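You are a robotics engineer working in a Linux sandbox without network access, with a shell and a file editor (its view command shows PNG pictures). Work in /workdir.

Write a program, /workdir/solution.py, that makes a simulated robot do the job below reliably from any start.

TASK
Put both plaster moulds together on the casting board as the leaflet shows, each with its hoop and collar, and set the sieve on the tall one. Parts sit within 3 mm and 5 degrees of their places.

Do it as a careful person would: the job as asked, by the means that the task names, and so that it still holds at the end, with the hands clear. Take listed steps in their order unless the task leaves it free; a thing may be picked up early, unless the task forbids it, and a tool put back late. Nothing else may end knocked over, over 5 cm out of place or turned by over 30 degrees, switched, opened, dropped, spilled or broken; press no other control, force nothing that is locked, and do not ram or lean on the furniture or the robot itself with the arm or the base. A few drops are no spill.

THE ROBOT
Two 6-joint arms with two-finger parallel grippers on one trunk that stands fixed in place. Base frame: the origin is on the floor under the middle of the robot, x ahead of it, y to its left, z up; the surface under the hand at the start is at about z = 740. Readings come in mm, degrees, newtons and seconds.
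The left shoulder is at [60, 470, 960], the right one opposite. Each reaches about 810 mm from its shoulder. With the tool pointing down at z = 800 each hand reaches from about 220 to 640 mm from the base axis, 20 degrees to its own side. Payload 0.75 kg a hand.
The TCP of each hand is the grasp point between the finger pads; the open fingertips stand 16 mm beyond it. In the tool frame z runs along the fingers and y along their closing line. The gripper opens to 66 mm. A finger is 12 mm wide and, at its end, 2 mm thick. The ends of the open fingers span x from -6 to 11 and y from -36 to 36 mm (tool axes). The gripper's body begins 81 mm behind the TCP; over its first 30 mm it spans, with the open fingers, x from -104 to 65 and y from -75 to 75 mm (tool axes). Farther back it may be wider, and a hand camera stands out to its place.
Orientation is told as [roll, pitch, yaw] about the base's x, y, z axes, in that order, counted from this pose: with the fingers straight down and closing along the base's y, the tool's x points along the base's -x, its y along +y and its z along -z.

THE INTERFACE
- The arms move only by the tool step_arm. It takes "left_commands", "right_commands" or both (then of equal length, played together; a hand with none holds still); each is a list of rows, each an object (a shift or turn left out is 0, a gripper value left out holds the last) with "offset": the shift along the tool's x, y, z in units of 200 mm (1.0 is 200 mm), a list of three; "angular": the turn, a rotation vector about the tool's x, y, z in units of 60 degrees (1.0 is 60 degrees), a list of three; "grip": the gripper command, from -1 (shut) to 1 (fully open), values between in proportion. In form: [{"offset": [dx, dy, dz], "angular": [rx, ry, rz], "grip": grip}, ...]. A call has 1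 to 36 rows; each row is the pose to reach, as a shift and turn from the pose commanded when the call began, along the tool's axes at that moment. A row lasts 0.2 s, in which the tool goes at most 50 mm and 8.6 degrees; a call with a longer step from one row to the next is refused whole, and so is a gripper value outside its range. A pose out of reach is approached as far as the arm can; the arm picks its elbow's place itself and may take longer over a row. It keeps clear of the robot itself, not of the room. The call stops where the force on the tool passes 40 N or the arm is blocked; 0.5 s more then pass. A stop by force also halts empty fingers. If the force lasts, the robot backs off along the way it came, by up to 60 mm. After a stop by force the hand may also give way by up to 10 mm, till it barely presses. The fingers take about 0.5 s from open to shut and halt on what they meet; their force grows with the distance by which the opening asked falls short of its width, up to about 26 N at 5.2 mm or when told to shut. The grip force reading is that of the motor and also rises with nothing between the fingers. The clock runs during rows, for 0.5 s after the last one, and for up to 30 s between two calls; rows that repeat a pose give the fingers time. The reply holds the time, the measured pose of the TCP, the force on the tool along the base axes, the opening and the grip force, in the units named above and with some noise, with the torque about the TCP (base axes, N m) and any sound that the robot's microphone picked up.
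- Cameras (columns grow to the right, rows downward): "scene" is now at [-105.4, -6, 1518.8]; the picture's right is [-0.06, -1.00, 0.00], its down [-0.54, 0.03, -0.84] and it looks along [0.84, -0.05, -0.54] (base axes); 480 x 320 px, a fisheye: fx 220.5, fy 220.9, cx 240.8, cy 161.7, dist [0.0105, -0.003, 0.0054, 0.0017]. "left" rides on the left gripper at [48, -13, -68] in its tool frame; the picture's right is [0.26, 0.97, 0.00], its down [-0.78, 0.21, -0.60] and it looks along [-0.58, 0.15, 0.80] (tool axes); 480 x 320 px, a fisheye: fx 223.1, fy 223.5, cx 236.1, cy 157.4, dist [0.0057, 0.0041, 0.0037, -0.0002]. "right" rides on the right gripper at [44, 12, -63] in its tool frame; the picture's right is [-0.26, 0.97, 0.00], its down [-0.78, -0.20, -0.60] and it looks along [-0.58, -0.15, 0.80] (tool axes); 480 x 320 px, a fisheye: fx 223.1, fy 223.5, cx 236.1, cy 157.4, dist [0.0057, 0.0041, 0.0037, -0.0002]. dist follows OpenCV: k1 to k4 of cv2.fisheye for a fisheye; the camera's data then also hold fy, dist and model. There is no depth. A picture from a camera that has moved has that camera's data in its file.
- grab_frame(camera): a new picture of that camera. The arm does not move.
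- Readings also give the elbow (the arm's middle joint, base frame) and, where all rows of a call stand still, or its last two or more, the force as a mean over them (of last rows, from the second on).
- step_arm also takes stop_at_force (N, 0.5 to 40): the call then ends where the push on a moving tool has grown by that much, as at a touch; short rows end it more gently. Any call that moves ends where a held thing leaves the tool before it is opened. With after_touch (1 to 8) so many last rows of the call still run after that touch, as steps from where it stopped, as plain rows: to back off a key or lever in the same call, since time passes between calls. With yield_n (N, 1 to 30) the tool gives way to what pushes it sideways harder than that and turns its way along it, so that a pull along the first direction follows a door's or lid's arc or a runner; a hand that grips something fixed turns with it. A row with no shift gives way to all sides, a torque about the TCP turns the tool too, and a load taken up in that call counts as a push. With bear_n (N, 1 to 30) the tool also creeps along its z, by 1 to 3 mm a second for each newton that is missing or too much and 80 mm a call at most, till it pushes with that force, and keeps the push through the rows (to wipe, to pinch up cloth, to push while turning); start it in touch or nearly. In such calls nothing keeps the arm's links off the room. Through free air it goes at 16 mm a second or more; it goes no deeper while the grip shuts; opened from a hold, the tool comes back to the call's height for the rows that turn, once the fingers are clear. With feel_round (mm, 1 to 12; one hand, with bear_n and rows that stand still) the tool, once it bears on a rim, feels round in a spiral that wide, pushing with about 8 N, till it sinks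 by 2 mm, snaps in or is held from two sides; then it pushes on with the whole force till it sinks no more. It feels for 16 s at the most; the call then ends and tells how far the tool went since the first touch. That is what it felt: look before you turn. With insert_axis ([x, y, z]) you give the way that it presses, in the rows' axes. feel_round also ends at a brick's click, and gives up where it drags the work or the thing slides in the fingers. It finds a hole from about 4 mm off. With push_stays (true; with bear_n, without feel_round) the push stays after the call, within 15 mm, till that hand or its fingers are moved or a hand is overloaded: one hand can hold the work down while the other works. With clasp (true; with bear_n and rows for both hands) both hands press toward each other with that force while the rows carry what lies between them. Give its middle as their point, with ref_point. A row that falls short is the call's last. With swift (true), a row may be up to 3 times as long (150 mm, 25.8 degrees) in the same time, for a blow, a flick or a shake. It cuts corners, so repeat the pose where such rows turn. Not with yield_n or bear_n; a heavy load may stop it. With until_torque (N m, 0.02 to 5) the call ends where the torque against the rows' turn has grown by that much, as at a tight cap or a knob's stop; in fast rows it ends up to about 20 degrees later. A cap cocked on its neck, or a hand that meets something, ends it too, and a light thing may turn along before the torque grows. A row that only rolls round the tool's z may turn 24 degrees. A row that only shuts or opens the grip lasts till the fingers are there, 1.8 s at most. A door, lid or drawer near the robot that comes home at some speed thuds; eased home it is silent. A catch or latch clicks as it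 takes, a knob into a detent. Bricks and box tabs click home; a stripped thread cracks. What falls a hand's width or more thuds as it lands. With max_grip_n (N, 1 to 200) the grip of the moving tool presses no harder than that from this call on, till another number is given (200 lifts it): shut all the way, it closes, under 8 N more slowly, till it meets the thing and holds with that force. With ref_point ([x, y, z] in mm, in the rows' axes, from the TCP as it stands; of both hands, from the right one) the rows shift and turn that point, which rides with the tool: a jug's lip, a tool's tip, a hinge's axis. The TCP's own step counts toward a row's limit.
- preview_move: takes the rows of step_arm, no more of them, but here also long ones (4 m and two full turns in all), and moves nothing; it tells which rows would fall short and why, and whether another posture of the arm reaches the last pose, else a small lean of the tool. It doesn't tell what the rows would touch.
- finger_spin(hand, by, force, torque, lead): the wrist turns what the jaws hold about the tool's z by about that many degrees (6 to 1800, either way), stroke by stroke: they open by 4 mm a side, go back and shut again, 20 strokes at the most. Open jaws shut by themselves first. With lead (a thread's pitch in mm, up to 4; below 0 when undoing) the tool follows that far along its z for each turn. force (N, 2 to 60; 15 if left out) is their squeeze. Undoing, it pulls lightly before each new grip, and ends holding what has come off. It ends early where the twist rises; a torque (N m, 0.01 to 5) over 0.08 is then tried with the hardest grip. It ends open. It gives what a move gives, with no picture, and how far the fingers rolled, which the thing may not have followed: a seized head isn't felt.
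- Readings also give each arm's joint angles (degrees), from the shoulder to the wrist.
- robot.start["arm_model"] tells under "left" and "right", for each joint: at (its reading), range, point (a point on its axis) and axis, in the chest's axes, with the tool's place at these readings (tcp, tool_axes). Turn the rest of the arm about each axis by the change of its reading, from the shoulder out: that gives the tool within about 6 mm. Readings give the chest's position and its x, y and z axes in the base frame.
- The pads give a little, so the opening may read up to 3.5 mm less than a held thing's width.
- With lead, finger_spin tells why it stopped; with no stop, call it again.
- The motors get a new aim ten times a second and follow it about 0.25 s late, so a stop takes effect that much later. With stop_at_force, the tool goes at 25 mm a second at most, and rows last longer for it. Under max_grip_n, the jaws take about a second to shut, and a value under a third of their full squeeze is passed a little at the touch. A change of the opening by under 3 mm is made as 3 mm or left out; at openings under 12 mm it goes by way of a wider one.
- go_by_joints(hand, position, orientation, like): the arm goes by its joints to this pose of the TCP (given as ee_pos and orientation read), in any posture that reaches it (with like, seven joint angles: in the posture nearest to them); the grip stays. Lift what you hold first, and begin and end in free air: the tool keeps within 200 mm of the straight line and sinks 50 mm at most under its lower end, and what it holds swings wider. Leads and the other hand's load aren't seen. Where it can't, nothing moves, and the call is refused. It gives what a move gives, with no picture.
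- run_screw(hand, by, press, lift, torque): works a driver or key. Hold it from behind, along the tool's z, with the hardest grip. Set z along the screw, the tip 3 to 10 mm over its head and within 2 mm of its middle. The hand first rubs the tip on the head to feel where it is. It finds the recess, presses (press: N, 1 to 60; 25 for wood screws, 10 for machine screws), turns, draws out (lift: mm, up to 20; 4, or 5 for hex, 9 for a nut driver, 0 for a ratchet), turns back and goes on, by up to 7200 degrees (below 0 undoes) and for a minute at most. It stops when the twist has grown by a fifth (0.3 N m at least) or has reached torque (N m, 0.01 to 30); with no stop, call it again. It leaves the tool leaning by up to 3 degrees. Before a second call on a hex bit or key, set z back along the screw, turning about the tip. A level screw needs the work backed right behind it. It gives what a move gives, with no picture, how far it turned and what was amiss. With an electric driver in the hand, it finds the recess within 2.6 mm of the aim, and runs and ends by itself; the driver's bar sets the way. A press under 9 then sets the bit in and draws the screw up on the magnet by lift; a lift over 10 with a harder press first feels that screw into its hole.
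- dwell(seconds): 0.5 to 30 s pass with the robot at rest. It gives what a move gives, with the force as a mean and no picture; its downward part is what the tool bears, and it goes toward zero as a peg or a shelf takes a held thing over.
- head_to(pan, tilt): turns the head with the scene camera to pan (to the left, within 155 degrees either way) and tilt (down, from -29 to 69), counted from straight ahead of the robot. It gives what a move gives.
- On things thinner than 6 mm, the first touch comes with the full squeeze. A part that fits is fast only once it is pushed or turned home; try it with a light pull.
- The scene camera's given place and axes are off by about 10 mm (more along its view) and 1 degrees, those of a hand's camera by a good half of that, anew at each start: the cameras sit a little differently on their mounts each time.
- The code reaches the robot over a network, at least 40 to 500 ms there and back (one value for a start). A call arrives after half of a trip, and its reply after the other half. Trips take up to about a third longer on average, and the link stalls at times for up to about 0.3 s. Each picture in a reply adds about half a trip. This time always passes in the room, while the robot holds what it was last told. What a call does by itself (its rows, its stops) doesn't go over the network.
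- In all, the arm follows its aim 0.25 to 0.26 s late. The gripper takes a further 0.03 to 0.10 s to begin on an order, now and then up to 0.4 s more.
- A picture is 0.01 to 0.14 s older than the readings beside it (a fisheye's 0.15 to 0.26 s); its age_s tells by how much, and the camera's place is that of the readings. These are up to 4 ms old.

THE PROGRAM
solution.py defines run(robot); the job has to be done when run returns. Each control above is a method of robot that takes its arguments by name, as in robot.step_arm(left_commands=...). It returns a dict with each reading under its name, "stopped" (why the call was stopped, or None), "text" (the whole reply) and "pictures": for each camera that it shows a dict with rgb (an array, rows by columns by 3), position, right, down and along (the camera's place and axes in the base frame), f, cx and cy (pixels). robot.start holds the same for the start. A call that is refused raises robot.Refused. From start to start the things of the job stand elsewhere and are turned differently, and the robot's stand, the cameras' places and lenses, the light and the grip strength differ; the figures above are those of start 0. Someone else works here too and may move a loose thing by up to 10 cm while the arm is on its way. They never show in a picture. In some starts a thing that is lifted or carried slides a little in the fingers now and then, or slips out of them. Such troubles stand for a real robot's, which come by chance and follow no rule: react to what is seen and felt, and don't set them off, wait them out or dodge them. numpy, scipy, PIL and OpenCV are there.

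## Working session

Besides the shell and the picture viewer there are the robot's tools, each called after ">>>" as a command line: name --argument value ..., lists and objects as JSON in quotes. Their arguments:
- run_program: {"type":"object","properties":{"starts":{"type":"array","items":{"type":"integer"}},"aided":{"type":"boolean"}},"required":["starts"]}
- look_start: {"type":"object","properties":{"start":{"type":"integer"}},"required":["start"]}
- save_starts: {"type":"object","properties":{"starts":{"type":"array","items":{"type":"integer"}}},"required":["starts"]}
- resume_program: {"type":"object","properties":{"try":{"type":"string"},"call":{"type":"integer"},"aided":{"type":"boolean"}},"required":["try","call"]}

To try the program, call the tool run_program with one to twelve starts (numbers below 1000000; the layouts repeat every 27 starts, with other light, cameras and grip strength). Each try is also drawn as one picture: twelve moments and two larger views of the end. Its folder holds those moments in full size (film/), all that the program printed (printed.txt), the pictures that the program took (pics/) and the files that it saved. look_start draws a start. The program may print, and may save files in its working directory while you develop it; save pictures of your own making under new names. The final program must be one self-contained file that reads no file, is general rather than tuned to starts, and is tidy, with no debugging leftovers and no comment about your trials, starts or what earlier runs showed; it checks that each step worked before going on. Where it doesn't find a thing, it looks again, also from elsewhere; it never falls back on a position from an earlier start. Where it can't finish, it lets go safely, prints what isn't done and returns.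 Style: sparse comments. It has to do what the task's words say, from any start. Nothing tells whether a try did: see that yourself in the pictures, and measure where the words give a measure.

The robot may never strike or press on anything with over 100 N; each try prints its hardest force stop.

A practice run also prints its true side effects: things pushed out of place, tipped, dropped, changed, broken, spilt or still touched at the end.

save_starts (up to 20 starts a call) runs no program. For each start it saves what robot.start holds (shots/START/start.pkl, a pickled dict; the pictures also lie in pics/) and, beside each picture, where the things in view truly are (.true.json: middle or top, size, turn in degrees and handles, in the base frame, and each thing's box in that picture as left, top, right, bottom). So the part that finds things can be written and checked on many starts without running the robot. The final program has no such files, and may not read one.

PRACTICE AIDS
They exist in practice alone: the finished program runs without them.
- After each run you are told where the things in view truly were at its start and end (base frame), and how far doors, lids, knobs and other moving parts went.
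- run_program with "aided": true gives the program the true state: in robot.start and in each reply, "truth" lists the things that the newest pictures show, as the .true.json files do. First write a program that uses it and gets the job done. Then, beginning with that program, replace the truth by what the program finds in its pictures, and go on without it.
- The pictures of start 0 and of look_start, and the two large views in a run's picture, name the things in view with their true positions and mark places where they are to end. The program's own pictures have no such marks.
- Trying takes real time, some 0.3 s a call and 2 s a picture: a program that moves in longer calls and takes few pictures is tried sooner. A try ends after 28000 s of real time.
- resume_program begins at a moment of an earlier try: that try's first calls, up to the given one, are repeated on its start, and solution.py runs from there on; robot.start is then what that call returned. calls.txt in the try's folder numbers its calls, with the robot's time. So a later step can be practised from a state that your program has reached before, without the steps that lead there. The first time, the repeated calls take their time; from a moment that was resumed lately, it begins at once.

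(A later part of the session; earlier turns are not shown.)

```bash
cd /workdir/dev; cat h_moves.py
```

```text
from g_plan import *


# ------------------------------------------------------------------- moves

LIFT = 16
AWKWARD = 4.5


class Move:
    """One arm's taking a thing, which first rises by lift, to a goal with one grasp."""

    def __init__(self, side, thing, grasp, lift, goal, cost):
        self.side, self.thing, self.grasp, self.lift, self.goal, self.cost = side, thing, grasp, lift, goal, cost
        self.opening = 0


def reach_cost(world, side, T, rise):
    """The strain at the tool's poses and above them, with more near where an attempt has failed."""
    cost = np.maximum(*(strain(world.joints_for(side, shift(0, 0, z) @ T)) for z in (0, rise)))
    for U in (U for failed, U in world.failed if failed == side):
        cost = cost + 3 * np.exp(-np.linalg.norm((T - U) * [2, 2, 2, .04], axis=(-2, -1)))
    return cost


def takings(world, thing, W, rise):
    """Costs, sides and grasps for holding the thing at W, the cheapest first, whether or not there is room."""
    holds, found = grasps(thing, W), []
    for side in SIDES if holds else ():
        costs = reach_cost(world, side, W @ [grasp.pose for grasp in holds], rise)
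        found += [(cost + grasp.cost, side, grasp) for cost, grasp in zip(costs, holds) if cost < np.inf]
    return sorted(found, key=lambda taking: taking[0])


def best_takings(world, thing, W, rise, count):
    checked = ((cost + stance(world, side, thing, W, grasp)[0], side, grasp) for cost, side, grasp in takings(world, thing, W, rise))
    return list(itertools.islice((taking for taking in checked if taking[0] < np.inf), count))


def plan_move(world, thing, start, lift, goals, entry, held=None):
    """The cheapest move from start to one of the goals, which the thing enters from above; or None.
    held is the side and the grasp if the thing is in a hand already."""
    options = [(0, *held)] if held else takings(world, thing, start, lift)
    room = functools.cache(lambda side, k, grasp: stance(world, side, thing, [*goals, start][k], grasp)[0])
    queue, tries = [], 0
    for i, (cost, side, grasp) in enumerate(options):
        ends = np.array(goals) @ grasp.pose
        swing = abs(world.joints_for(side, ends) - world.joints_for(side, start @ grasp.pose))[:, 3:].sum(1)
        costs = cost + 1.5 * reach_cost(world, side, ends, entry + 5) + swing / 200
        queue += [(costs[k], False, i, k) for k in np.flatnonzero(costs < np.inf)]
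    heapq.heapify(queue)
    while queue and tries < 12:
        cost, checked, i, k = heapq.heappop(queue)
        _, side, grasp = options[i]
        if not checked:
            cost += 0 if held else room(side, -1, grasp)
            if cost < np.inf and room(side, k, grasp) < np.inf:
                heapq.heappush(queue, (cost + room(side, k, grasp), True, i, k))
            continue
        tries += 1
        ends = shift(0, 0, lift) @ start @ grasp.pose, shift(0, 0, entry) @ goals[k] @ grasp.pose
        if route(world, side, *ends, load_points(thing, inv(grasp.pose), grasp.width), others(world, thing)):
            return Move(side, thing, grasp, lift, goals[k], cost)
    return None


def free_spots(world, thing, rest):
    """Poses for the thing, resting so, on bare table among where things have stood: a row of 12 headings for each spot."""
    radius = np.linalg.norm(apply(rest, thing.shape.points)[:, :2], axis=1).max()
    spots = GROUND[::7, ::7][((world.clutter > radius + 70) & (world.bare > radius + 25))[::7, ::7]]
    for shape, W in others(world, thing):
        spots = spots[shape.distance(apply(inv(W), spots + [0, 0, 10])) > radius + 25]
    return np.reshape([shift(*p) @ turned(rest, (0, 0, 0), range(0, 360, 30)) for p in spots], (-1, 12, 4, 4))


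def ease(world, options, poses):
    """For each of a thing's poses, the cost of the cheapest of the options there."""
    costs = (cost + reach_cost(world, side, poses @ grasp.pose, LIFT) for cost, side, grasp in options)
    return functools.reduce(np.minimum, costs, np.full(poses.shape[:-2], np.inf))


def plan_detour(world, thing, start, lift, place, held=None, later=()):
    """A move to a spot on the table from which either arm can take the thing to the place, also once the later things stand.
    Failing that, a move to any spot, at an infinite cost; or None."""
    spots, period, found = free_spots(world, thing, resting(thing.shape)), max(YAW_PERIOD[thing.kind] // 30, 1), []
    goals, entry = place.goals(world), place.entry
    there = ease(world, [(0, *held)] if held else best_takings(world, thing, start, lift, 30), spots)
    with world.foreseeing(later):
        onward = ease(world, best_takings(world, thing, goals[0], entry, 20), spots)
    onward = np.tile(onward.reshape(-1, 12 // period, period).min(1), 12 // period)
    costs = there + np.minimum(onward, 30) + np.linalg.norm(spots[..., :3, 3] - goals[0][:3, 3], axis=-1) / 300
    for k in [k for k in np.argsort(costs.min(1)) if costs[k].min() < np.inf][:14]:
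        spot = spots[k, costs[k].argmin()]
        first = plan_move(world, thing, start, lift, [spot], LIFT, held)
        if first:
            with world.foreseeing(later):
                second = plan_move(world, thing, spot, LIFT, goals, entry)
            first.cost = max(first.cost, second.cost if second else np.inf) + 1.2
            found.append(first)
            if sum(move.cost < np.inf for move in found) == 3 or first.cost < AWKWARD:
                break
    return min(found, key=lambda move: move.cost, default=None)


def plan_turning(world, thing, start, place, held=None):
    """A move that leaves a toppled thing lying on its back or its face, where and how it is easiest to stand up; or None."""
    spots = free_spots(world, thing, resting(thing.shape, turn('y', 90) @ turn('z', 180 * (start[2, 0] > 0))))
    if not len(spots):
        return None
    there = ease(world, [(0, *held)] if held else best_takings(world, thing, start, LIFT, 30), spots)
    raising = [(grasp.cost, side, grasp) for grasp in grasps(thing, spots[0, 0]) for side in SIDES
               if grasp.pose[2, 2] < -.6 and (spots[0, 0] @ grasp.pose)[2, 2] < -.6]
    costs = there + ease(world, raising, spots)
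    for k in [k for k in np.argsort(costs.min(1)) if costs[k].min() < np.inf][:10]:
        spot = spots[k, costs[k].argmin()]
        move = plan_move(world, thing, start, LIFT, [spot], LIFT, held)
        if move and plan_detour(world, thing, spot, LIFT, place):
            return move
    return None


# ------------------------------------------------------------ the assembly

class Place:
    """Where one part goes: on the axis of its supports, so high above the table and so turned on the board."""

    def __init__(self, label, kind, supports, height, yaw, entry, aside=0):
        self.label, self.kind, self.supports, self.height = label, kind, supports, height
        self.yaw, self.entry, self.aside = yaw, entry, aside
        self.thing, self.checked = None, False

    def goals(self, world):
        """The poses, all equally right, in which the part may end."""
        under = [p.thing.pose if p.thing else p.goals(world)[0] for p in self.supports] or [world.board.pose]
        x, y, _ = np.mean([apply(W, [0, self.aside, TABLE + self.height - W[2, 3]]) for W in under], 0)
        yaw = yaw_of(world.board.pose)
        if SHAPES[self.kind].sector:
            yaw += wrap(yaw_of(under[0]) - yaw, 90)
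        return [planar(x, y, TABLE + self.height, yaw + self.yaw + more) for more in range(0, 360, max(YAW_PERIOD[self.kind], 15))]

    def goal_near(self, world, W):
        return min(self.goals(world), key=lambda goal: abs(wrap(yaw_of(goal) - yaw_of(W))))

    def error(self, world, thing):
        """How far the thing is from sitting here; 1 is as much as can be let pass."""
        middle, goal = shift(*thing.shape.middle), self.goal_near(world, thing.pose)
        x = untwist(inv(goal @ middle) @ thing.pose @ middle)
        aside, yaw = (3.2, 5) if thing.shape.sector else (2.2, 4) if YAW_PERIOD[self.kind] > 1 else (2.2, 360)
        return max(np.hypot(*x[:2]) / aside, abs(x[2]) / 2.6, np.hypot(*x[3:5]) / 4, abs(x[5]) / yaw)


def leaflet():
    """The places, step by step."""
    vase = Place('vase foot', 'vfoot', [], 16, 0, 15, aside=70)
    egg = Place('egg cup foot', 'efoot', [], 16, 90, 15, aside=-80)
    halves = [Place('egg cup half', 'half', [egg], 32, yaw, 14) for yaw in (0, 180)]
    quarters = [Place('vase quarter', 'quarter', [vase], 32, yaw, 14) for yaw in (0, 270, 180, 90)]
    hoops = [Place('blue hoop', 'bhoop', halves, 62, 90, 37), Place('red hoop', 'rhoop', quarters, 90, 90, 49)]
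    collars = [Place('egg cup collar', 'ecollar', halves, 86, 0, 13), Place('vase collar', 'vcollar', quarters, 126, 0, 13)]
    return [[vase, egg], halves + quarters, hoops, collars, [Place('sieve', 'sieve', collars[1:], 150, 0, 13)]]


def lift_for(thing, place):
    return LIFT if thing.loose else max(place.entry, LIFT)


def plan_raising(world, thing, place, later=()):
    """The next move toward standing a toppled thing up; or None."""
    return plan_detour(world, thing, thing.pose, LIFT, place, later=later) or plan_turning(world, thing, thing.pose, place)


def plan_filling(world, place, spare):
    """The next move toward filling the place with one of the spare things, and whether it ends there."""
    goals, standing = place.goals(world), [t for t in spare if not toppled(t.pose)]
    moves = filter(None, (plan_move(world, t, t.pose, lift_for(t, place), goals, place.entry) for t in standing))
    direct = min(moves, key=lambda move: move.cost, default=None)
    if direct and direct.cost < AWKWARD + 2 * direct.thing.detours:
        return direct, True
    for thing in [direct.thing] if direct else standing:
        detour = plan_detour(world, thing, thing.pose, lift_for(thing, place), place)
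        if detour and detour.cost < (direct.cost if direct else np.inf):
            return detour, False
    if direct:
        return direct, True
    return next(filter(None, (plan_raising(world, t, place) for t in spare if toppled(t.pose))), None), False


def place_for(places, thing):
    """The last of the open places that the thing may come to fill."""
    return [p for p in places if p.kind == thing.kind and not p.thing][-1]


def plan_staging(world, places, thing):
    """A move to a better spot for a part that has toppled, or that the moulds would hem in by its turn; or None."""
    place = place_for(places, thing)
    later = [(SHAPES[p.kind], p.goals(world)[0]) for p in places[:places.index(place)] if not p.thing]
    if toppled(thing.pose):
        return plan_raising(world, thing, place, later)

    def cost():
        return min((taking[0] for taking in best_takings(world, thing, thing.pose, LIFT, 8)), default=np.inf)
    with world.foreseeing(later):
        then = cost()
    detour = plan_detour(world, thing, thing.pose, LIFT, place, later=later) if then > max(cost() + .2, 3.5) else None
    return detour if detour and detour.cost < then + 3 else None


def plan_clearing(world, places, spare, points):
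    """A move that takes the spare thing nearest to any of the points out of the way; or None."""
    def distance(thing):
        return min(np.hypot(*(thing.middle - point)[:2]) for point in points)
    for thing in sorted((t for t in spare if distance(t) < 170 and t.detours < 2), key=distance):
        place = place_for(places, thing)
        posts = [(SHAPES['vfoot'], planar(*point[:2], TABLE, 0)) for point in points]
        with world.foreseeing(posts):
            spots = free_spots(world, thing, resting(thing.shape))
        if move := plan_detour(world, thing, thing.pose, lift_for(thing, place), place, spots=spots):
            return move
    return None


def vantages(world, side, target):
    """Up to three poses, well apart, from which the hand looks down at the target."""
    options, chosen = [], {}
    for bearing, lean, distance in itertools.product(range(0, 360, 30), (30, 15, 0), (100, 140)):
        T = planar(*target, bearing) @ turn('y', -lean) @ DOWN @ shift(0, 0, -distance)
        options.append((strain(world.joints_for(side, T)) - lean / 15 + distance / 80, bearing, T))
    for cost, bearing, T in sorted(options, key=lambda option: option[0]):
        if cost < 4 and all(abs(wrap(bearing - other)) > 45 for other in chosen) and clearance(world, [T], hand_points(66), others(world))[0] > 20:
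            chosen[bearing] = T
    return sorted(list(chosen.values())[:3], key=lambda T: world.joints_for(side, T)[5])
```

```bash
cd /workdir/dev; cat a_geom.py b_shape.py c_par.py d_view.py
```

```text
import contextlib
import copy
import functools
import heapq
import itertools

import cv2
import numpy as np
from scipy import ndimage
from scipy.spatial.transform import Rotation

TABLE = 740.0
SIDES = ('left', 'right')


# ---------------------------------------------------------------- geometry

def unit(v):
    return v / np.maximum(np.linalg.norm(v, axis=-1, keepdims=True), 1e-9)


def pose(R=None, p=(0, 0, 0)):
    T = np.eye(4)
    if R is not None:
        T[:3, :3] = R
    T[:3, 3] = p
    return T


def shift(x, y, z):
    return pose(None, (x, y, z))


def turn(axis, deg):
    i, j = {'x': (1, 2), 'y': (2, 0), 'z': (0, 1)}[axis]
    c, s = np.cos(np.radians(deg)), np.sin(np.radians(deg))
    T = np.eye(4)
    T[i, i], T[i, j], T[j, i], T[j, j] = c, -s, s, c
    return T


def planar(x, y, z, yaw):
    return shift(x, y, z) @ turn('z', yaw)


def inv(T):
    return pose(T[:3, :3].T, -T[:3, :3].T @ T[:3, 3])


def apply(T, P):
    return np.asarray(P) @ T[:3, :3].T + T[:3, 3]


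def twist(x):
    return pose(cv2.Rodrigues(np.radians(np.array(x[3:6], float)))[0], x[:3])


def untwist(T):
    return np.r_[T[:3, 3], Rotation.from_matrix(T[:3, :3]).as_rotvec(degrees=True)]


def adjoint(T):
    """Takes a small twist in T's axes (mm, degrees) to the base's (mm, radians)."""
    R, A = T[:3, :3], np.zeros((6, 6))
    A[:3, :3] = R
    A[3:, 3:] = np.radians(R)
    A[:3, 3:] = np.cross(T[:3, 3], A[3:, 3:].T).T
    return A


def yaw_of(T):
    return np.degrees(np.arctan2(T[1, 0] - T[0, 1], T[0, 0] + T[1, 1]))


def tilt_of(T):
    return np.degrees(np.arccos(np.clip(T[2, 2], -1, 1)))


def wrap(angle, period=360):
    return (angle + period / 2) % period - period / 2


# -------------------------------------------------------------- kinematics

SHOULDER = {'left': np.array([60.0, 470, 960]), 'right': np.array([60.0, -470, 960])}
UPPER, FORE, HAND = 305.8, 300.0, 199.7
DOWN = turn('y', 180)


def joint_frames(side, q):
    frames, T = [], shift(*SHOULDER[side])
    for axis, angle, length in zip('zyyzyz', q, (0, 0, UPPER, FORE, 0, 0)):
        T = T @ shift(0, 0, length) @ turn(axis, angle)
        frames.append(T)
    return frames


def forward(side, q):
    return joint_frames(side, q)[-1] @ shift(0, 0, HAND)


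def inverse(side, T):
    """Elbow-up joint angles for a pose or an array of poses; NaN where the wrist can't get there."""
    w = T[..., :3, 3] - T[..., :3, 2] * HAND - SHOULDER[side]
    d = np.linalg.norm(w, axis=-1)
    d = np.where((d > 50) & (d < UPPER + FORE), d, np.nan)
    base = np.arctan2(w[..., 1], w[..., 0])
    lift = np.arccos(w[..., 2] / d) - np.arccos((UPPER**2 + d * d - FORE**2) / (2 * UPPER * d))
    bend = np.pi - np.arccos((UPPER**2 + FORE**2 - d * d) / (2 * UPPER * FORE))
    cb, sb, cp, sp = (f(angle)[..., None] for angle in (base, lift + bend) for f in (np.cos, np.sin))
    ahead, up = cb * T[..., 0, :3] + sb * T[..., 1, :3], T[..., 2, :3]
    x, y, z = cp * ahead - sp * up, cb * T[..., 1, :3] - sb * T[..., 0, :3], sp * ahead + cp * up
    wrist = np.arctan2(y[..., 2], x[..., 2]), np.arccos(np.clip(z[..., 2], -1, 1)), np.arctan2(z[..., 1], -z[..., 0])
    return np.degrees(np.stack([base, lift, bend, *wrist], -1))


def read_pose(reply, side):
    R = Rotation.from_euler('xyz', reply[side + '_orientation'], degrees=True).as_matrix()
    return pose(R @ DOWN[:3, :3], reply[side + '_ee_pos'])
from a_geom import *


# ------------------------------------------------------------------ shapes

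def along(a, b, pitch):
    n = max(int(np.linalg.norm(np.subtract(b, a)) / pitch + .5), 1)
    return a + (np.arange(n)[:, None] + .5) / n * np.subtract(b, a)


def meet(a, b):
    """Signed distance from what two solids that cross at right angles have in common."""
    return np.where((a > 0) & (b > 0), np.sqrt(a * a + b * b), np.maximum(a, b))


class Shape:
    """A profile (r, z, and 0 where the corner shows only as an outline) turned through +-span about z, with
    boxes (two corners and a fillet), which a bore may pass through, and further lines."""

    def __init__(self, profile=(), span=180, boxes=(), bore=0, lines=(), pitch=3.0, throat=0):
        self.profile = np.array([(*p, 1)[:3] for p in profile], float).reshape(-1, 3)
        self.boxes = np.array(boxes, float).reshape(-1, 7)
        self.span, self.sector, self.bore, self.pitch = np.radians(span), span < 180, bore, pitch
        corners, lines, sharp, rounded, walls = self.profile[:, :2], list(lines), [], [], []
        faces = unit(np.roll(corners, -1, 0) - corners)[:, ::-1] * [1, -1]
        for (r, z, crisp), before, after in zip(self.profile, np.roll(faces, 1, 0), faces):
            for a in along([-self.span], [self.span], pitch / r)[:, 0] if r else ():
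                spin, way = np.array([[np.cos(a), np.sin(a), 0], [0, 0, 1]]), (-np.sin(a), np.cos(a), 0)
                if crisp:
                    sharp.append([*(r, z) @ spin, *way])
                elif before[0] * after[1] > before[1] * after[0]:
                    rounded.append([*(r, z) @ spin, *way, *before @ spin, *after @ spin, 0, 0])
        for a in (-self.span, self.span) if self.sector else ():
            cut = np.c_[np.outer(corners[:, 0], [np.cos(a), np.sin(a)]), corners[:, 1]]
            lines += zip(np.roll(cut, 1, 0), cut)
        for a, b in lines:
            sharp += [[*p, *unit(np.subtract(b, a))] for p in along(a, b, pitch)]
        for box in self.boxes:
            middle, half = (box[:3] + box[3:6]) / 2, (box[3:6] - box[:3]) / 2 - box[6]
            for i, j, k in np.ndindex(2, 2, 3):
                way, one, two = np.roll(np.eye(3), k, 0) * [[1], [2 * i - 1], [2 * j - 1]]
                ends = middle + half * (one + two + [-way, way])
                rounded += [[*p, *way, *one, *two, box[6], box[6] < 1.5] for p in along(*ends, pitch)]
        for a, b in zip(np.roll(corners, 1, 0), corners):
            if b[1] > a[1] and not (bore and a[0] > .7 * bore):
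                walls += [[*p, *(b - a)] for p in along(a, b, pitch)]
        self.sharp, self.rounded, self.walls = (np.reshape(a, (-1, n)) for a, n in ((sharp, 6), (rounded, 14), (walls, 4)))
        self.points = np.vstack([self.sharp[:, :3], self.rounded[:, :3]])
        self.low, self.high = self.points.min(0), self.points.max(0)
        self.middle = (self.low + self.high) / 2
        self.radius = np.linalg.norm(self.points - self.middle, axis=1).max() + 2
        section = np.zeros((720, 480), np.uint8)
        if len(corners):
            cv2.fillPoly(section, [np.round((corners + [0, 40]) * 64).astype(np.int32)], 1, shift=4)
        section[:, :throat * 4] = 0
        outside, inside = (cv2.distanceTransform(mask, cv2.DIST_L2, 5) / 4 for mask in (1 - section, section))
        self.section = np.minimum(outside - inside, 999)
        grid = np.random.default_rng(0).uniform(self.low - 9, self.high + 9, (60000, 3))
        depth = self.distance(grid)
        self.solid, self.shell = grid[depth < -.7], grid[(depth > 5) & (depth < 9)]

    def edges(self, eye):
        """Edge points, their directions, and which of them show as edges from eye."""
        P, D, shown = [self.sharp[:, :3]], [self.sharp[:, 3:]], [np.ones(len(self.sharp), bool)]
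        core, way, one, two, fillet, crisp = np.split(self.rounded, [3, 6, 9, 12, 13], 1)
        a, b = (((eye - core) * face).sum(1, keepdims=True) for face in (one, two))
        P.append(core + fillet * unit(np.where(a * b < 0, abs(b) * one + abs(a) * two, one + two)))
        D.append(way)
        shown.append(((a * b < 0) | (a > 0) & (crisp > 0))[:, 0])
        r, z, dr, dz = self.walls.T
        c = (dz * r + dr * (eye[2] - z)) / (dz * np.hypot(eye[0], eye[1]) + 1e-9)
        for sign in (-1, 1):
            a = wrap(np.arctan2(eye[1], eye[0]) + sign * np.arccos(np.clip(c, -1, 1)), 2 * np.pi)
            P.append(np.c_[r * np.cos(a), r * np.sin(a), z])
            D.append(unit(np.c_[dr * np.cos(a), dr * np.sin(a), dz]))
            shown.append((abs(c) < 1) & (abs(a) <= self.span))
        return np.vstack(P), np.vstack(D), np.concatenate(shown)

    def distance(self, X):
        """Signed distance of points from the surface."""
        x, y, z = X[..., 0], X[..., 1], X[..., 2]
        r, nearest = np.sqrt(x * x + y * y), np.inf
        for box in self.boxes.astype(X.dtype):
            a, b, c = (abs(X[..., i] - (box[i] + box[i + 3]) / 2) - (box[i + 3] - box[i]) / 2 + box[6] for i in range(3))
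            nearest = np.minimum(nearest, meet(meet(a, b), c) - box[6])
        if self.bore:
            nearest = meet(nearest, self.bore - r)
        if len(self.profile):
            beyond = np.full(r.shape, -np.inf)
            if self.sector:
                beyond = abs(y) * np.cos(self.span) - x * np.sin(self.span)
                r = np.where(beyond > 0, np.maximum(x * np.cos(self.span) + abs(y) * np.sin(self.span), 0), r)
            turned = self.section[np.clip(z * 4 + 160.5, 0, 719).astype(int), np.clip(r * 4 + .5, 0, 479).astype(int)]
            nearest = np.minimum(nearest, meet(turned + np.maximum(r - 120, 0), beyond))
        return nearest

    def hides(self, P, eye):
        """Which of the points lie behind this shape as seen from eye (both in its own axes)."""
        ray, length = unit(eye - P), np.linalg.norm(eye - P, axis=1)
        ends = (np.stack([self.low - 2, self.high + 2])[:, None] - P) / np.where(abs(ray) < 1e-6, 1e-6, ray)
        enter, leave = np.maximum(ends.min(0).max(1), .9), np.minimum(ends.max(0).min(1), length)
        hidden, k = np.zeros(len(P), bool), np.flatnonzero(enter < leave)
        t = enter[k, None] + (leave - enter)[k, None] * np.linspace(0, 1, 30) ** 1.5
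        hidden[k] = (self.distance((P[k, None] + ray[k, None] * t[..., None]).astype(np.float32)) < -.45).any(1)
        return hidden
from b_shape import *


def casting_board():
    boxes = [(-79.7, -154.7, 0, 79.7, 154.7, 15, 0)]
    for y, dx, dy, long_x, long_y in ((70, 63.9, 63.9, 41.2, 41.2), (-80, 47.9, 56.9, 30, 36.3)):
        for s in (-1, 1):
            boxes += [(s * dx - 4.25, y - long_y, 16.3, s * dx + 4.25, y + long_y, 24, 2),
                      (-long_x, y + s * dy - 4.25, 16.3, long_x, y + s * dy + 4.25, 24, 2)]
    return Shape(boxes=boxes, pitch=4)


def foot(length, breadth, boss, recess, rib, bearings):
    rim = recess + 2.3
    profile = [(0, 0, 0), (rim + .6, 0, 0), (rim + .6, 23.15, 0), (rim, 23.15), (recess, 20.15), (recess, 15.4),
               (boss, 15.4), (boss, 28.4), (boss - 2.9, 31.7), (0, 31.7, 0)]
    ribs = [apply(turn('z', a), [(boss + 3, y, 15.4), (recess - 2, y, 15.4)]) for a in bearings for y in (-rib, rib)]
    return Shape(profile, boxes=[(-length, -breadth, .3, length, breadth, 23.15, 0)], bore=rim, lines=ribs)


def hoop(inner, outer, lugs):
    return Shape([(inner, 0), (outer, 0), (outer, 15.15), (inner, 15.15)],
                 boxes=[(outer - 1, -5.7, .3, lugs, 5.7, 14.4, 0), (-lugs, -5.7, .3, 1 - outer, 5.7, 14.4, 0)])


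def collar(height, outer, spigot, recess, mouth, bore):
    return Shape([(bore, 0), (spigot, 0), (spigot, 6.3, 0), (outer, 6.3), (outer, height - 2), (outer - 2, height),
                  (recess + 2.2, height), (recess, height - 3), (recess, height - 6.9), (mouth, height - 6.9)])


def open_fingers():
    lines = []
    for s in (-1, 1):
        a, b = (-1.4, s * 32.6, 14.7), (8.7, s * 32.8, 14.7)
        lines += [(a, b), (a, (-16.8, s * 36.7, -30)), (b, (15.8, s * 47.7, -20))]
    return Shape(lines=lines, boxes=[(-1, -1, -200, 1, 1, -199, 0)], pitch=1.5)


SHAPES = {
    'board': casting_board(),
    'fingers': open_fingers(),
    'vfoot': foot(59.1, 59.1, 21.9, 50.05, 2.4, (45, 135, 225, 315)),
    'efoot': foot(52, 43, 13.9, 37.05, 1.2, (0, 180)),
    'quarter': Shape([(22.3, 5.9), (48.9, 5.9), (48.9, 57.8), (44.4, 57.8), (44.4, 93.6, 0), (41.45, 99.9), (27.7, 99.9),
                      (25.55, 96.7), (25.55, 92.9), (17.65, 92.9), (17.75, 80, 0), (21.15, 72, 0), (28.2, 62, 0), (32.5, 53, 0),
                      (34.6, 43, 0), (33.1, 34, 0), (29.9, 26, 0), (22.3, 15.8)], span=45, pitch=2.5, throat=19),
    'half': Shape([(14.1, .4), (36, .4), (36, 29.7), (32.45, 29.7), (32.45, 53.5, 0), (29.55, 59.85), (23.8, 59.85), (21.7, 56.7),
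                   (21.7, 53), (19.15, 45, 0), (17.9, 36, 0), (15.4, 29, 0), (10.3, 24, 0), (9.8, 23.6), (14.1, 23.6)], span=90, pitch=2.5),
    'rhoop': hoop(45.05, 48.2, 68.7),
    'bhoop': hoop(33.2, 36.35, 56.65),
    'vcollar': collar(29.9, 40.7, 25, 25.6, 17.7, 15.9),
    'ecollar': collar(23.9, 28.6, 21, 20.2, 19.1, 17.2),
    'sieve': Shape([(0, 0, 0), (23, 0), (23, 6.2, 0), (29.15, 6.2), (29.15, 33.8), (25.75, 33.8), (25.75, 8.8), (19.8, 8.8),
                    (19.8, 7, 0), (0, 7, 0)]),
}

# z, then the x and y (from the pad) that a finger spans there
FINGER = np.array([(16, -4.5, 7, 0, 2), (0, -9.5, 10, 1, 9.5), (-20, -16.5, 14.5, 2, 18), (-40, -24, 20, 3, 25),
                   (-55, -28, 30, 4, 28), (-75, -22, 22, 4, 28)])


def finger_ring(z, width, sign):
    x0, x1, y0, y1 = (np.interp(-z, -FINGER[:, 0], column) for column in FINGER.T[1:])
    corners = np.array([(x, sign * (width / 2 + y), z) for x, y in ((x0, y0), (x1, y0), (x1, y1), (x0, y1))])
    return np.vstack([np.linspace(a, b, 4, endpoint=False) for a, b in zip(corners, np.roll(corners, 1, 0))])
from c_par import *


# ---------------------------------------------------------------- pictures

def camera_pose(picture):
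    axes = np.array([picture['right'], picture['down'], picture['along']]).T
    return pose(Rotation.from_matrix(axes).as_matrix(), picture['position'])


class View:
    """One fisheye picture. A hand's has the arm's joint readings, and its own small error in them."""

    def __init__(self, name, picture, mount=None, width=None):
        self.name, self.width = name, width
        self.rgb = picture['rgb'].astype(np.float32)
        self.focus = np.array([picture['f'], picture['fy']])
        self.centre = np.array([picture['cx'], picture['cy']])
        self.dist = np.r_[np.array(picture['dist'])[::-1], 1]
        self.size = np.array(self.rgb.shape[1::-1])
        self.mount, self.play = camera_pose(picture), np.zeros(6)
        if name in SIDES:
            self.joints, self.mount = inverse(name, self.mount @ inv(mount)), mount
        self.mask_fingers(None)
        self.oriented = None

    def project(self, X):
        rho = np.maximum(np.hypot(X[..., 0], X[..., 1]), 1e-9)
        theta = np.arctan2(rho, X[..., 2])
        return X[..., :2] * (theta * np.polyval(self.dist, theta * theta) / rho)[..., None] * self.focus + self.centre

    def pixels(self, uv):
        return np.clip(uv[..., 1] + .5, 0, self.size[1] - 1).astype(int), np.clip(uv[..., 0] + .5, 0, self.size[0] - 1).astype(int)

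    def mask_fingers(self, tool):
        """Sets which pixels count; tool is the hand's pose in the camera's axes."""
        clear = np.zeros(self.size[::-1], np.uint8)
        cv2.circle(clear, tuple(self.centre.astype(int).tolist()), int(1.05 * self.focus[0]), 1, -1)
        for sign in (-1, 1) if tool is not None else ():
            rings = [self.project(apply(tool, finger_ring(z, self.width, sign))) for z in np.arange(16, -76, -6.5)]
            for pair in zip(rings, rings[1:]):
                cv2.fillConvexPoly(clear, cv2.convexHull(np.vstack(pair).astype(np.int32)), 0)
        self.clear = cv2.erode(clear, np.ones((7, 7), np.uint8), borderValue=0) > 0

    def edge_maps(self):
        """Edge strength for each of 12 directions."""
        if self.oriented is None:
            smooth = cv2.GaussianBlur(self.rgb, (0, 0), 1.0)
            gx, gy = cv2.Sobel(smooth, -1, 1, 0) / 8, cv2.Sobel(smooth, -1, 0, 1) / 8
            a, b, c = (gx * gx).sum(2), (gx * gy).sum(2), (gy * gy).sum(2)
            angle, strength = .5 * np.arctan2(2 * b, a - c), np.sqrt(a + c)
            strength /= strength + 15
            self.oriented = np.stack([255 * strength * np.cos(angle - k * np.pi / 12) ** 8 for k in range(12)]).astype(np.uint8)
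        return self.oriented

    def outline(self, shape, T, others=(), masked=True):
        """The visible edge points of a shape at T (camera axes): own coordinates, pixels, normals, spacing."""
        eye = inv(T)[:3, 3]
        P, D, shown = shape.edges(eye)
        index = np.flatnonzero(shown)
        if masked:
            index = index[self.clear[self.pixels(self.project(apply(T, P[index])))]]
        for other, U in [(shape, T), *others]:
            middle = apply(U, other.middle)
            if (np.linalg.norm(np.cross(unit(apply(T, P[index])), middle), axis=1) < other.radius).any():
                A = inv(U) @ T
                index = index[~other.hides(apply(A, P[index]), apply(A, eye))]
        uv = self.project(apply(T, P[index]))
        step = (self.project(apply(T, P[index] + .1 * D[index])) - uv) * 10 * shape.pitch
        return P[index], uv, unit(step[:, ::-1] * [1, -1]), np.linalg.norm(step, axis=1), index

    def nearest_edges(self, uv, normals, reach):
        """Offset along each normal to the best edge within reach, and its strength."""
        s, profile = np.arange(-reach - 1, reach + 1.01, .5), 0
        for k in (-1, 0, 1):
            at = (uv[:, None] + s[:, None] * normals[:, None] + k * normals[:, None, ::-1] * [-1, 1]).astype(np.float32)
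            profile = profile + cv2.remap(self.rgb, at[..., 0], at[..., 1], cv2.INTER_CUBIC, borderMode=cv2.BORDER_REPLICATE) / 3
        slope, s = np.linalg.norm(profile[:, 2:] - profile[:, :-2], axis=-1), s[1:-1]
        peak = (slope[:, 1:-1] >= slope[:, :-2]) & (slope[:, 1:-1] > slope[:, 2:])
        score = np.sqrt(slope[:, 1:-1]) * peak * np.exp(-.5 * (s[1:-1] / (.6 * reach)) ** 2)
        best = score.argmax(1) + 1
        a, b, c = (slope[np.arange(len(uv)), best + k] for k in (-1, 0, 1))
        return s[best] + .5 * np.clip(.5 * (a - c) / np.minimum(a - 2 * b + c, -1e-6), -1, 1), b * peak.any(1)


class Match:
    """A shape's edge points paired with the edges found beside them in a view."""

    def __init__(self, view, shape, T, reach, others=(), masked=True):
        self.view = view
        self.points, uv, self.normals, spacing, self.index = view.outline(shape, T, others, masked)
        offsets, strength = view.nearest_edges(uv, self.normals, reach) if len(uv) else np.zeros((2, 0))
        self.spots = uv + offsets[:, None] * self.normals
        share, sure = np.minimum(spacing / 3, 1), np.clip((strength - 5) / 30, 0, 1)
        self.weights = share * sure / (1 + (offsets / (.3 * reach)) ** 2) ** 1.5 * 2 / max(1, reach / 2) ** 2
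        self.seen = share.sum()
        self.agreed = (share * np.sqrt(sure) * np.exp(-.5 * (offsets / .7) ** 2)).sum()
        self.offsets, self.strength = offsets, strength

    def misfit(self, C, W):
        """Residuals in pixels with the camera at C and the shape at W, and their slopes for a twist of the shape."""
        X = apply(W, self.points)
        local = apply(inv(C), X)
        uv = self.view.project(local)
        slopes = np.stack([((self.view.project(local + .01 * e) - uv) * self.normals).sum(1) * 100 for e in C[:3, :3]], 1)
        return ((uv - self.spots) * self.normals).sum(1), np.c_[slopes, np.cross(X, slopes)]
```

```bash
cd /workdir/dev; cat e_world.py f_find.py
```

```text
from d_view import *


# ---------------------------------------------------------- the world model

# Spreads (mm, degrees) of an arm's joint offsets, its camera's mount and its base.
ARM_SPREAD = [1.2, 1, 1, 3, 3, 3, 5, 5, 14, .6, .6, .6, 4, 3, 1.5]
HEAD_SPREAD = [.01] * 6 + [10, 10, 22, 1, 1, 1] + [.01] * 3
DRIFT = [.01] * 6 + [.02] * 3 + [.01] * 3 + [.03] * 3
PLAY = .08
STANDING = (6, 6, .3, .15, .15, 6)
FALLEN = (6, 6, 3, 6, 6, 6)
FINE = (4, 3, 2, 2)
WIDE = (7, 6, 5, 4, 3, 2, 2)


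class Thing:
    def __init__(self, world, kind, slot):
        self.world, self.kind, self.shape, self.slot = world, kind, SHAPES[kind], slot
        self.known, self.holder = False, None

    def put(self, T, spread, holder=None):
        """Starts its estimate anew; T is in the base's axes, or in those of the hand that holds it."""
        self.known, self.holder = True, holder
        self.anchor = np.eye(4) if holder else shift(*apply(T, self.shape.middle))
        self.rest = inv(self.anchor) @ T
        self.world.restart(self.slot, spread)

    @property
    def pose(self):
        return self.anchor @ twist(self.world.state[self.slot]) @ self.rest

    @property
    def middle(self):
        return apply(self.pose, self.shape.middle)

    @property
    def loose(self):
        """Whether it is a part that rests on the table."""
        return self in self.world.parts and not self.holder and apply(self.pose, self.shape.points)[:, 2].min() < TABLE + 10

    def lose(self):
        self.known, self.holder = False, None


class World:
    """One Gaussian estimate of the arms' and cameras' errors and of the things' poses, fed by edges in pictures."""

    def __init__(self, kinds):
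        self.slots = {name: 15 * i + np.arange(15) for i, name in enumerate((*SIDES, 'scene'))}
        self.things = [Thing(self, kind, 45 + 6 * i + np.arange(6)) for i, kind in enumerate(kinds)]
        spread = np.r_[ARM_SPREAD, ARM_SPREAD, HEAD_SPREAD, np.ones(6 * len(kinds))]
        self.state, self.mean, self.cov = np.zeros(len(spread)), np.zeros(len(spread)), np.diag(spread ** 2)
        self.posterior = self.cov
        self.board, self.parts = self.things[0], self.things[3:]
        self.clutter = self.field = self.bare = None
        self.planned, self.failed = [], []

    def standing(self):
        return [t for t in self.things if t.known and not t.holder]

    @contextlib.contextmanager
    def foreseeing(self, obstacles):
        self.planned = list(obstacles)
        yield
        self.planned = []

    def restart(self, slot, spread):
        self.state[slot] = self.mean[slot] = self.cov[slot] = self.cov[:, slot] = 0
        self.cov[slot, slot] = np.square(spread)

    def tool(self, side, joints):
        errors = self.state[self.slots[side]]
        return shift(*errors[12:]) @ forward(side, joints + errors[:6])

    def joints_for(self, side, T):
        errors = self.state[self.slots[side]]
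        return inverse(side, shift(*-errors[12:]) @ T) - errors[:6]

    def hand(self, view):
        return self.tool(view.name, view.joints + view.play) if view.name in SIDES else np.eye(4)

    def camera(self, view):
        return self.hand(view) @ view.mount @ twist(self.state[self.slots[view.name][6:12]])

    def camera_slopes(self, view):
        slopes = np.c_[np.zeros((6, 6)), adjoint(self.camera(view)), np.eye(6, 3)]
        if view.name in SIDES:
            errors = self.state[self.slots[view.name]]
            for i, F in enumerate(joint_frames(view.name, view.joints + view.play + errors[:6])):
                slopes[:, i] = adjoint(shift(*errors[12:]) @ F)[:, 5 if i in (0, 3, 5) else 4]
        return slopes

    def place(self, thing, view):
        return self.hand(view) @ thing.pose if thing.holder else thing.pose

    def mask(self, view):
        if view.name in SIDES:
            view.mask_fingers(inv(self.camera(view)) @ self.hand(view))

    def blockers(self, view, but=None):
        back = inv(self.camera(view))
        return [(t.shape, back @ self.place(t, view)) for t in self.things
                if t.known and t is not but and t.holder in (None, view.name) and t.kind != 'fingers']

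    def match(self, view, thing, reach, W=None):
        T = inv(self.camera(view)) @ (self.place(thing, view) if W is None else W)
        if thing.kind == 'fingers':
            return Match(view, thing.shape, T, reach, masked=False)
        return Match(view, thing.shape, T, reach, self.blockers(view, thing))

    def adjust(self, sightings, reaches=FINE, seeming=None):
        """Fits the estimate to sightings {view: things}. seeming {(view, thing): pose} tells where to
        pair edges first, for things that the estimate puts too far off."""
        prior, n = np.linalg.inv(self.cov), len(self.state)
        for k, reach in enumerate(reaches):
            first = seeming if seeming and k == 0 else {}
            matches = {view: [(t, self.match(view, t, reach, first.get((view, t)))) for t in things]
                       for view, things in sightings.items()}
            for _ in range(3 if first else 1):
                H, g, plays = prior.copy(), prior @ (self.state - self.mean), []
                for view in matches:
                    A, b = self.normal_equations(view, matches[view])
                    K = np.linalg.inv(A[n:, n:] + np.eye(6) / PLAY ** 2)
                    pull = b[n:] + view.play / PLAY ** 2
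                    H += A[:n, :n] - A[:n, n:] @ K @ A[n:, :n]
                    g += b[:n] - A[:n, n:] @ K @ pull
                    plays.append((view, K @ pull, K @ A[n:, :n]))
                self.posterior = np.linalg.inv(H)
                step = -self.posterior @ g
                self.state += step
                for view, own, coupled in plays:
                    view.play = view.play - own - coupled @ step

    def normal_equations(self, view, matches):
        n, C, slopes = len(self.state), self.camera(view), self.camera_slopes(view)
        A, b = np.zeros((n + 6, n + 6)), np.zeros(n + 6)
        for thing, match in matches:
            if match.seen < 8:
                continue
            residuals, rows = match.misfit(C, self.place(thing, view))
            camera = -rows @ slopes
            if thing.holder:
                camera[:, :6] = camera[:, 12:] = 0
            pivot = self.hand(view) if thing.holder else thing.anchor
            J = np.c_[camera, rows @ adjoint(pivot @ shift(*self.state[thing.slot[:3]])), camera[:, :6]]
            columns = np.r_[self.slots[view.name], thing.slot, n + np.arange(6)]
            A[np.ix_(columns, columns)] += J.T @ (J * match.weights[:, None])
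            b[columns] += J.T @ (match.weights * residuals)
        return A, b

    def age(self):
        """Lets the estimate grow a little less sure, so that the newest pictures count most."""
        drift = np.zeros(len(self.state))
        for side in SIDES:
            drift[self.slots[side]] = DRIFT
        for thing in self.standing():
            drift[thing.slot] = .1, .1, .02, .01, .01, .05
        self.cov = self.cov + np.diag(drift ** 2)

    def commit(self):
        self.mean, self.cov = self.state.copy(), (self.posterior + self.posterior.T) / 2

    def revert(self):
        self.state = self.mean.copy()

    def refine(self, views, thing, W, spread, reaches=WIDE, pivot=None):
        """Fits one thing alone, the cameras staying as they are. Gives its pose and how well its edges agree."""
        pivot = shift(*apply(W, thing.shape.middle)) if pivot is None else pivot
        rest, x, stiffness = inv(pivot) @ W, np.zeros(6), np.diag(1 / np.square(spread, dtype=float))
        for reach in reaches:
            H, g = stiffness.copy(), stiffness @ x
            matches = [self.match(view, thing, reach, W) for view in views]
            for match in matches:
                residuals, rows = match.misfit(self.camera(match.view), W)
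                J = rows @ adjoint(pivot @ shift(*x[:3]))
                H += J.T @ (J * match.weights[:, None])
                g += J.T @ (match.weights * residuals)
            x -= np.linalg.solve(H, g)
            W = pivot @ twist(x) @ rest
        return W, sum(m.agreed for m in matches) / (sum(m.seen for m in matches) + 8)

    def edge_scores(self, views, thing, W, offsets):
        """How much edge lies under the thing's outline, for the pose W shifted by each of the offsets."""
        total, count = np.zeros(len(offsets)), np.full(len(offsets), 8.0)
        fingers = thing.kind == 'fingers'
        for view in views:
            back = inv(self.camera(view))
            P, _, normals, spacing, _ = view.outline(thing.shape, back @ W, () if fingers else self.blockers(view, thing), False)
            some = slice(None, None, 1 + len(P) // 150)
            direction = np.round(np.arctan2(normals[some, 1], normals[some, 0]) * 12 / np.pi).astype(int) % 12
            rows, columns = view.pixels(view.project(apply(back @ W, P[some]) + (offsets @ back[:3, :3].T)[:, None]))
            share = np.minimum(spacing[some] / 3, 1) * some.step * (view.clear[rows, columns] | fingers)
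            total += (view.edge_maps()[direction, rows, columns] * share).sum(1) / 255
            count += share.sum(1)
        return total / count

    def search(self, views, thing, poses, offsets):
        scores = np.array([self.edge_scores(views, thing, W, offsets) for W in poses])
        i, j = np.unravel_index(scores.argmax(), scores.shape)
        return shift(*offsets[j]) @ poses[i]


def turned(W, middle, yaws):
    return np.array([shift(*middle) @ turn('z', yaw) @ shift(*-np.array(middle)) @ W for yaw in yaws])


def lattice(*axes):
    """All points within +-reach at the given pitch, for (reach, pitch) on each axis."""
    ticks = [pitch * np.arange(-(reach // pitch), reach // pitch + 1) for reach, pitch in axes]
    return np.stack(np.meshgrid(*ticks, indexing='ij'), -1).reshape(-1, len(axes)).astype(float)
from e_world import *


# ---------------------------------------------------------- finding things

CELL = 4.0
CORNER = np.array([200.0, -760, TABLE])
CELLS = (180, 380)
GROUND = CORNER + CELL * np.stack([*np.indices(CELLS), np.zeros(CELLS)], -1)
YAW_PERIOD = dict(board=360, vfoot=90, efoot=180, quarter=360, half=360, rhoop=180, bhoop=180, vcollar=1, ecollar=1, sieve=1)


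def unlike_wood(world, view):
    """For each pixel, 0 where it has the table's tint, in sheen or shade, and 1 where it clearly has another."""
    red, green, blue = cv2.split(cv2.GaussianBlur(view.rgb, (0, 0), .8) + 3)
    warmth = np.log(red / green) + .45 * np.minimum(blue / green, 1.4)
    spots = lattice((180, 10), (450, 10), (0, 1)) + [480, 0, TABLE]
    spots = spots[world.board.shape.distance(apply(inv(world.board.pose), spots)) > 10]
    at = view.pixels(view.project(apply(inv(world.camera(view)), spots)))
    warmth -= np.median(warmth[at][view.clear[at]])
    return cv2.dilate(np.clip(np.maximum((warmth - .15) / .2, (-warmth - .05) / .06), 0, 1), np.ones((3, 3), np.uint8))


def hull(world, views, points, known):
    """For each point, the share of the views that show no wood there, of those in which no known thing is in line with it."""
    total, count = np.zeros((2, *points.shape[:-1]), np.float32)
    for view in views:
        back, clear = inv(world.camera(view)), view.clear.astype(np.uint8)
        for thing in known:
            cv2.fillConvexPoly(clear, cv2.convexHull(view.project(apply(back @ thing.pose, thing.shape.points)).astype(np.int32)), 0)
        at = view.pixels(view.project(apply(back, points).astype(np.float32)))
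        shown = cv2.erode(clear, np.ones((3, 3), np.uint8))[at]
        total += unlike_wood(world, view)[at] * shown
        count += shown
    return total / np.maximum(count, 2.5)


def occupancy(world, views):
    """The hull of what isn't known yet, in layers 8 mm apart."""
    filled, known = np.zeros((*CELLS, 15), np.float32), [t for t in world.parts if t.known]
    low = (hull(world, views, GROUND[:, :, None] + [(0, 0, 10), (0, 0, 30)], known).max(2) > .6) & (GROUND[..., 0] < 840)
    low &= ndimage.distance_transform_edt(low) < 22 if world.field is None else world.field
    near = ndimage.binary_dilation(low, iterations=4)
    filled[near] = hull(world, views, GROUND[near][:, None] + np.outer(4 + 8 * np.arange(15), [0, 0, 1]), known)
    return np.clip(filled * 2.5 - 1.5, 0, 1)


def resting(shape, R=np.eye(4)):
    """The shape so turned, with its middle over the origin and its lowest point at z = 0."""
    return shift(*-apply(R, shape.middle)[:2], -apply(R, [*shape.points, shape.middle * [1, 1, 0]])[:, 2].min()) @ R


def toppled(W):
    return tilt_of(W) > 45


def fill_scores(filled, shape, rests, cells):
    """How well the shape fills the hull, in each of the rests at each of the cells."""
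    points, weights = np.vstack([shape.solid[:90], shape.shell[:90]]), np.repeat([1, -.8], 90)
    for rest in rests:
        X = apply(rest, points)
        above = X[:, 2] > 0
        X = np.round((X[above] - [0, 0, 4]) / [CELL, CELL, 8]).astype(int)
        i, j = (np.clip(cells[:, k, None] + X[:, k], 0, CELLS[k] - 1) for k in (0, 1))
        yield filled[i, j, np.minimum(X[:, 2], 14)] @ (weights / np.repeat([above[:90].sum(), above[90:].sum()], 90))[above]


def peaks(values, least, count):
    cells = np.argwhere((values == ndimage.maximum_filter(values, 15)) & (values > least))
    return sorted(map(tuple, cells), key=lambda cell: -values[cell])[:count]


def upright_guesses(filled, thing, count):
    """Scores and poses at which the standing part best fills the hull."""
    shape, rests = thing.shape, turned(resting(thing.shape), (0, 0, 0), range(0, YAW_PERIOD[thing.kind], 15))
    seeds = ndimage.distance_transform_edt(filled[..., 1] < .5) < max(shape.distance(shape.middle[None])[0], 0) / CELL + 3
    scores = np.zeros((*CELLS, len(rests)), np.float32)
    scores[seeds] = np.transpose(list(fill_scores(filled, shape, rests, np.argwhere(seeds))))
    return [(scores[cell].max(), shift(*GROUND[cell]) @ rests[scores[cell].argmax()]) for cell in peaks(scores.max(2), .25, count)]


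def fallen_guesses(filled, thing, count):
    """The same for a part in any attitude, on the table or a little above it."""
    period, guesses = YAW_PERIOD[thing.kind], []
    attitudes = [(0, 0), (180, 0), *itertools.product((18, 72, 90, 108), np.arange(0, period, 22.5))]
    rests = np.vstack([turned(shift(0, 0, z) @ resting(thing.shape, turn('y', tilt) @ turn('z', roll)), (0, 0, 0), range(0, 360, 15))
                       for tilt, roll in attitudes for z in (0, 15)])
    for cell in peaks(ndimage.gaussian_filter(filled[..., :4].mean(2), thing.shape.radius / 10), .03, count):
        cells = np.clip(cell + lattice((6, 1), (6, 1)).astype(int), 0, np.subtract(CELLS, 1))
        scores = np.array(list(fill_scores(filled, thing.shape, rests, cells)))
        guesses += [(row.max(), shift(*GROUND[tuple(cells[row.argmax()])]) @ rest) for row, rest in zip(scores, rests)]
    guesses, chosen = sorted(guesses, key=lambda guess: -guess[0]), []
    for score, W in guesses:
        if score > guesses[0][0] - .2 and len(chosen) < 12 and not any(alike(thing, W, U) for _, U in chosen):
            chosen.append((score, W))
    return chosen


def alike(thing, A, B):
    """Whether two poses of a part are roughly the same."""
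    D = shift(*-thing.shape.middle) @ inv(A) @ B @ shift(*thing.shape.middle)
    return np.linalg.norm(D[:3, 3]) < 25 and tilt_of(D) < 28 and abs(wrap(yaw_of(D), YAW_PERIOD[thing.kind])) < 40


def best_views(world, views, thing, W):
    return sorted(views, key=lambda view: -world.match(view, thing, 2, W).seen)[:4]


def verify_upright(world, views, thing, W):
    """Fits a guess to the edges; gives the pose and how well they agree."""
    views, offsets = best_views(world, views, thing, W), lattice((14, 2), (14, 2), (0, 1))
    poses = turned(W, apply(W, thing.shape.middle), range(0, YAW_PERIOD[thing.kind], 8))
    scores = np.array([world.edge_scores(views[:3], thing, T, offsets) for T in poses])
    best = scores.max(1)
    tops = [k for k in np.argsort(-best) if best[k] >= max(best[k - 1], best[(k + 1) % len(best)])][:3]
    fits = [world.refine(views, thing, shift(*offsets[scores[k].argmax()]) @ poses[k], STANDING, (4, 3, 3, 2, 2)) for k in tops]
    return max(fits, key=lambda fit: fit[1])


def verify_fallen(world, views, thing, W):
    views = best_views(world, views, thing, W)
    for angle, reach in ((11, 9), (5, 4)):
        pivot = shift(*apply(W, thing.shape.middle))
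        poses = [pivot @ twist(np.r_[0, 0, 0, spin]) @ inv(pivot) @ W for spin in lattice(*[(angle, angle)] * 3)]
        W = world.search(views[:3], thing, poses, lattice(*[(reach, reach / 3)] * 3))
    return world.refine(views, thing, W, FALLEN, (4, 3, 3, 2, 2))


def overlap(a, A, b, B):
    """How deep shape a at A reaches into shape b at B."""
    return -b.distance(apply(inv(B) @ A, a.solid[:600])).min()


def in_sight(world, view, reach=480):
    eye = world.camera(view)[:3, 3]
    return [t for t in world.standing() if view.name == 'scene' or np.linalg.norm(t.pose[:3, 3] - eye) < reach]


def find(world, views, hints=None):
    """Looks in the views for all parts whose place isn't known, the surest first.
    With hints (kinds and poses to try as well) it also reckons with parts that have fallen."""
    while missing := [t for t in world.parts if not t.known]:
        filled, candidates = occupancy(world, views), []
        for kind, thing in {t.kind: t for t in missing}.items():
            count = sum(t.kind == kind for t in missing) + 2
            fits = [(score, *verify_upright(world, views, thing, W), STANDING) for score, W in upright_guesses(filled, thing, count)]
            if hints is not None and not any(agreed > .6 for _, _, agreed, _ in fits):
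                guesses = fallen_guesses(filled, thing, count) + [(.5, W) for hinted, W in hints if hinted == kind]
                fits += [(score - .1, *verify_fallen(world, views, thing, W), FALLEN) for score, W in guesses]
            candidates += [(agreed + .3 * score, kind, W, spread) for score, W, agreed, spread in fits]
        needed = .6 if world.field is None else .5
        for merit, kind, W, spread in sorted(candidates, key=lambda candidate: -candidate[0]):
            thing = next((t for t in missing if t.kind == kind and not t.known), None)
            if thing and merit > needed and all(overlap(thing.shape, W, t.shape, t.pose) < 4 for t in world.standing()):
                thing.put(W, spread)
                needed = max(needed, min(merit - .12, .75))
        if not any(t.known for t in missing):
            return
        world.adjust({view: in_sight(world, view) for view in views})


def calibrate(world, views):
    """Finds the board, and by it and by the fingers how the arms and the cameras really sit; tells whether that worked."""
    board, scene = world.board, views[0]
    W = world.search([scene], board, [planar(500, 0, TABLE, yaw) for yaw in range(-12, 13, 4)], lattice((130, 4), (160, 4), (0, 1)))
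    W, _ = world.refine([scene], board, W, (10, 10, 10, 1, 1, 5), (3, 2, 2))
    board.put(planar(W[0, 3], W[1, 3], TABLE, yaw_of(W)), (25, 25, .01, .01, .01, 3))
    seeming = {(scene, board): W}
    for fingers, side in zip(world.things[1:3], SIDES):
        own = [view for view in views if view.name == side][:5]
        fingers.put(np.eye(4), (.2, .1, .2, .02, .02, .02), side)
        offsets = lattice((16, 1.5), (16, 1.5), (42, 3)) @ world.camera(own[0])[:3, :3].T
        W, _ = world.refine(own[:1], fingers, world.search(own[:1], fingers, [world.hand(own[0])], offsets), (5, 5, 5, 1, 1, 1))
        world.adjust({own[0]: [fingers]}, FINE, {(own[0], fingers): W})
        world.commit()
        for view in own:
            world.mask(view)
            W = world.search([view], board, [board.pose @ turn('z', yaw) for yaw in range(-12, 13, 3)], lattice((66, 3), (66, 3), (0, 1)))
            W, agreed = world.refine([view], board, W, (20, 20, 20, 4, 4, 4), (8, 7, 6, 5, 4, 3, 3, 2))
            if agreed > .55:
                seeming[view, board] = W
    world.adjust({view: [board] for view, _ in seeming}, (2, 3, 2, 2), seeming)
    for view in views:
        world.mask(view)
    return all(sum(view.name == side for view, _ in seeming) > 1 for side in SIDES)


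def map_ground(world, views):
    """Sets each cell's distance from foreign things and from the end of the bare table round the parts,
    and the field in which to look for a part that goes astray."""
    share = hull(world, views, GROUND, world.standing())
    foreign, doubtful = (ndimage.binary_opening(share > limit, iterations=2, border_value=1) for limit in (.7, .35))
    world.clutter = ndimage.distance_transform_edt(~(foreign & (GROUND[..., 0] > 350))) * CELL
    outside = np.ones(CELLS, np.uint8)
    cells = np.vstack([apply(t.pose, t.shape.points) - CORNER for t in world.standing()])[:, 1::-1] / CELL
    cv2.fillConvexPoly(outside, cv2.convexHull(cells.astype(np.int32)), 0)
    beyond = ndimage.distance_transform_edt(outside) * CELL
    if world.field is None:
        world.bare = ndimage.distance_transform_edt(~doubtful & (beyond < 90)) * CELL
        if all(t.known for t in world.parts):
            world.field = (beyond < 170) & (world.clutter > 20)
```

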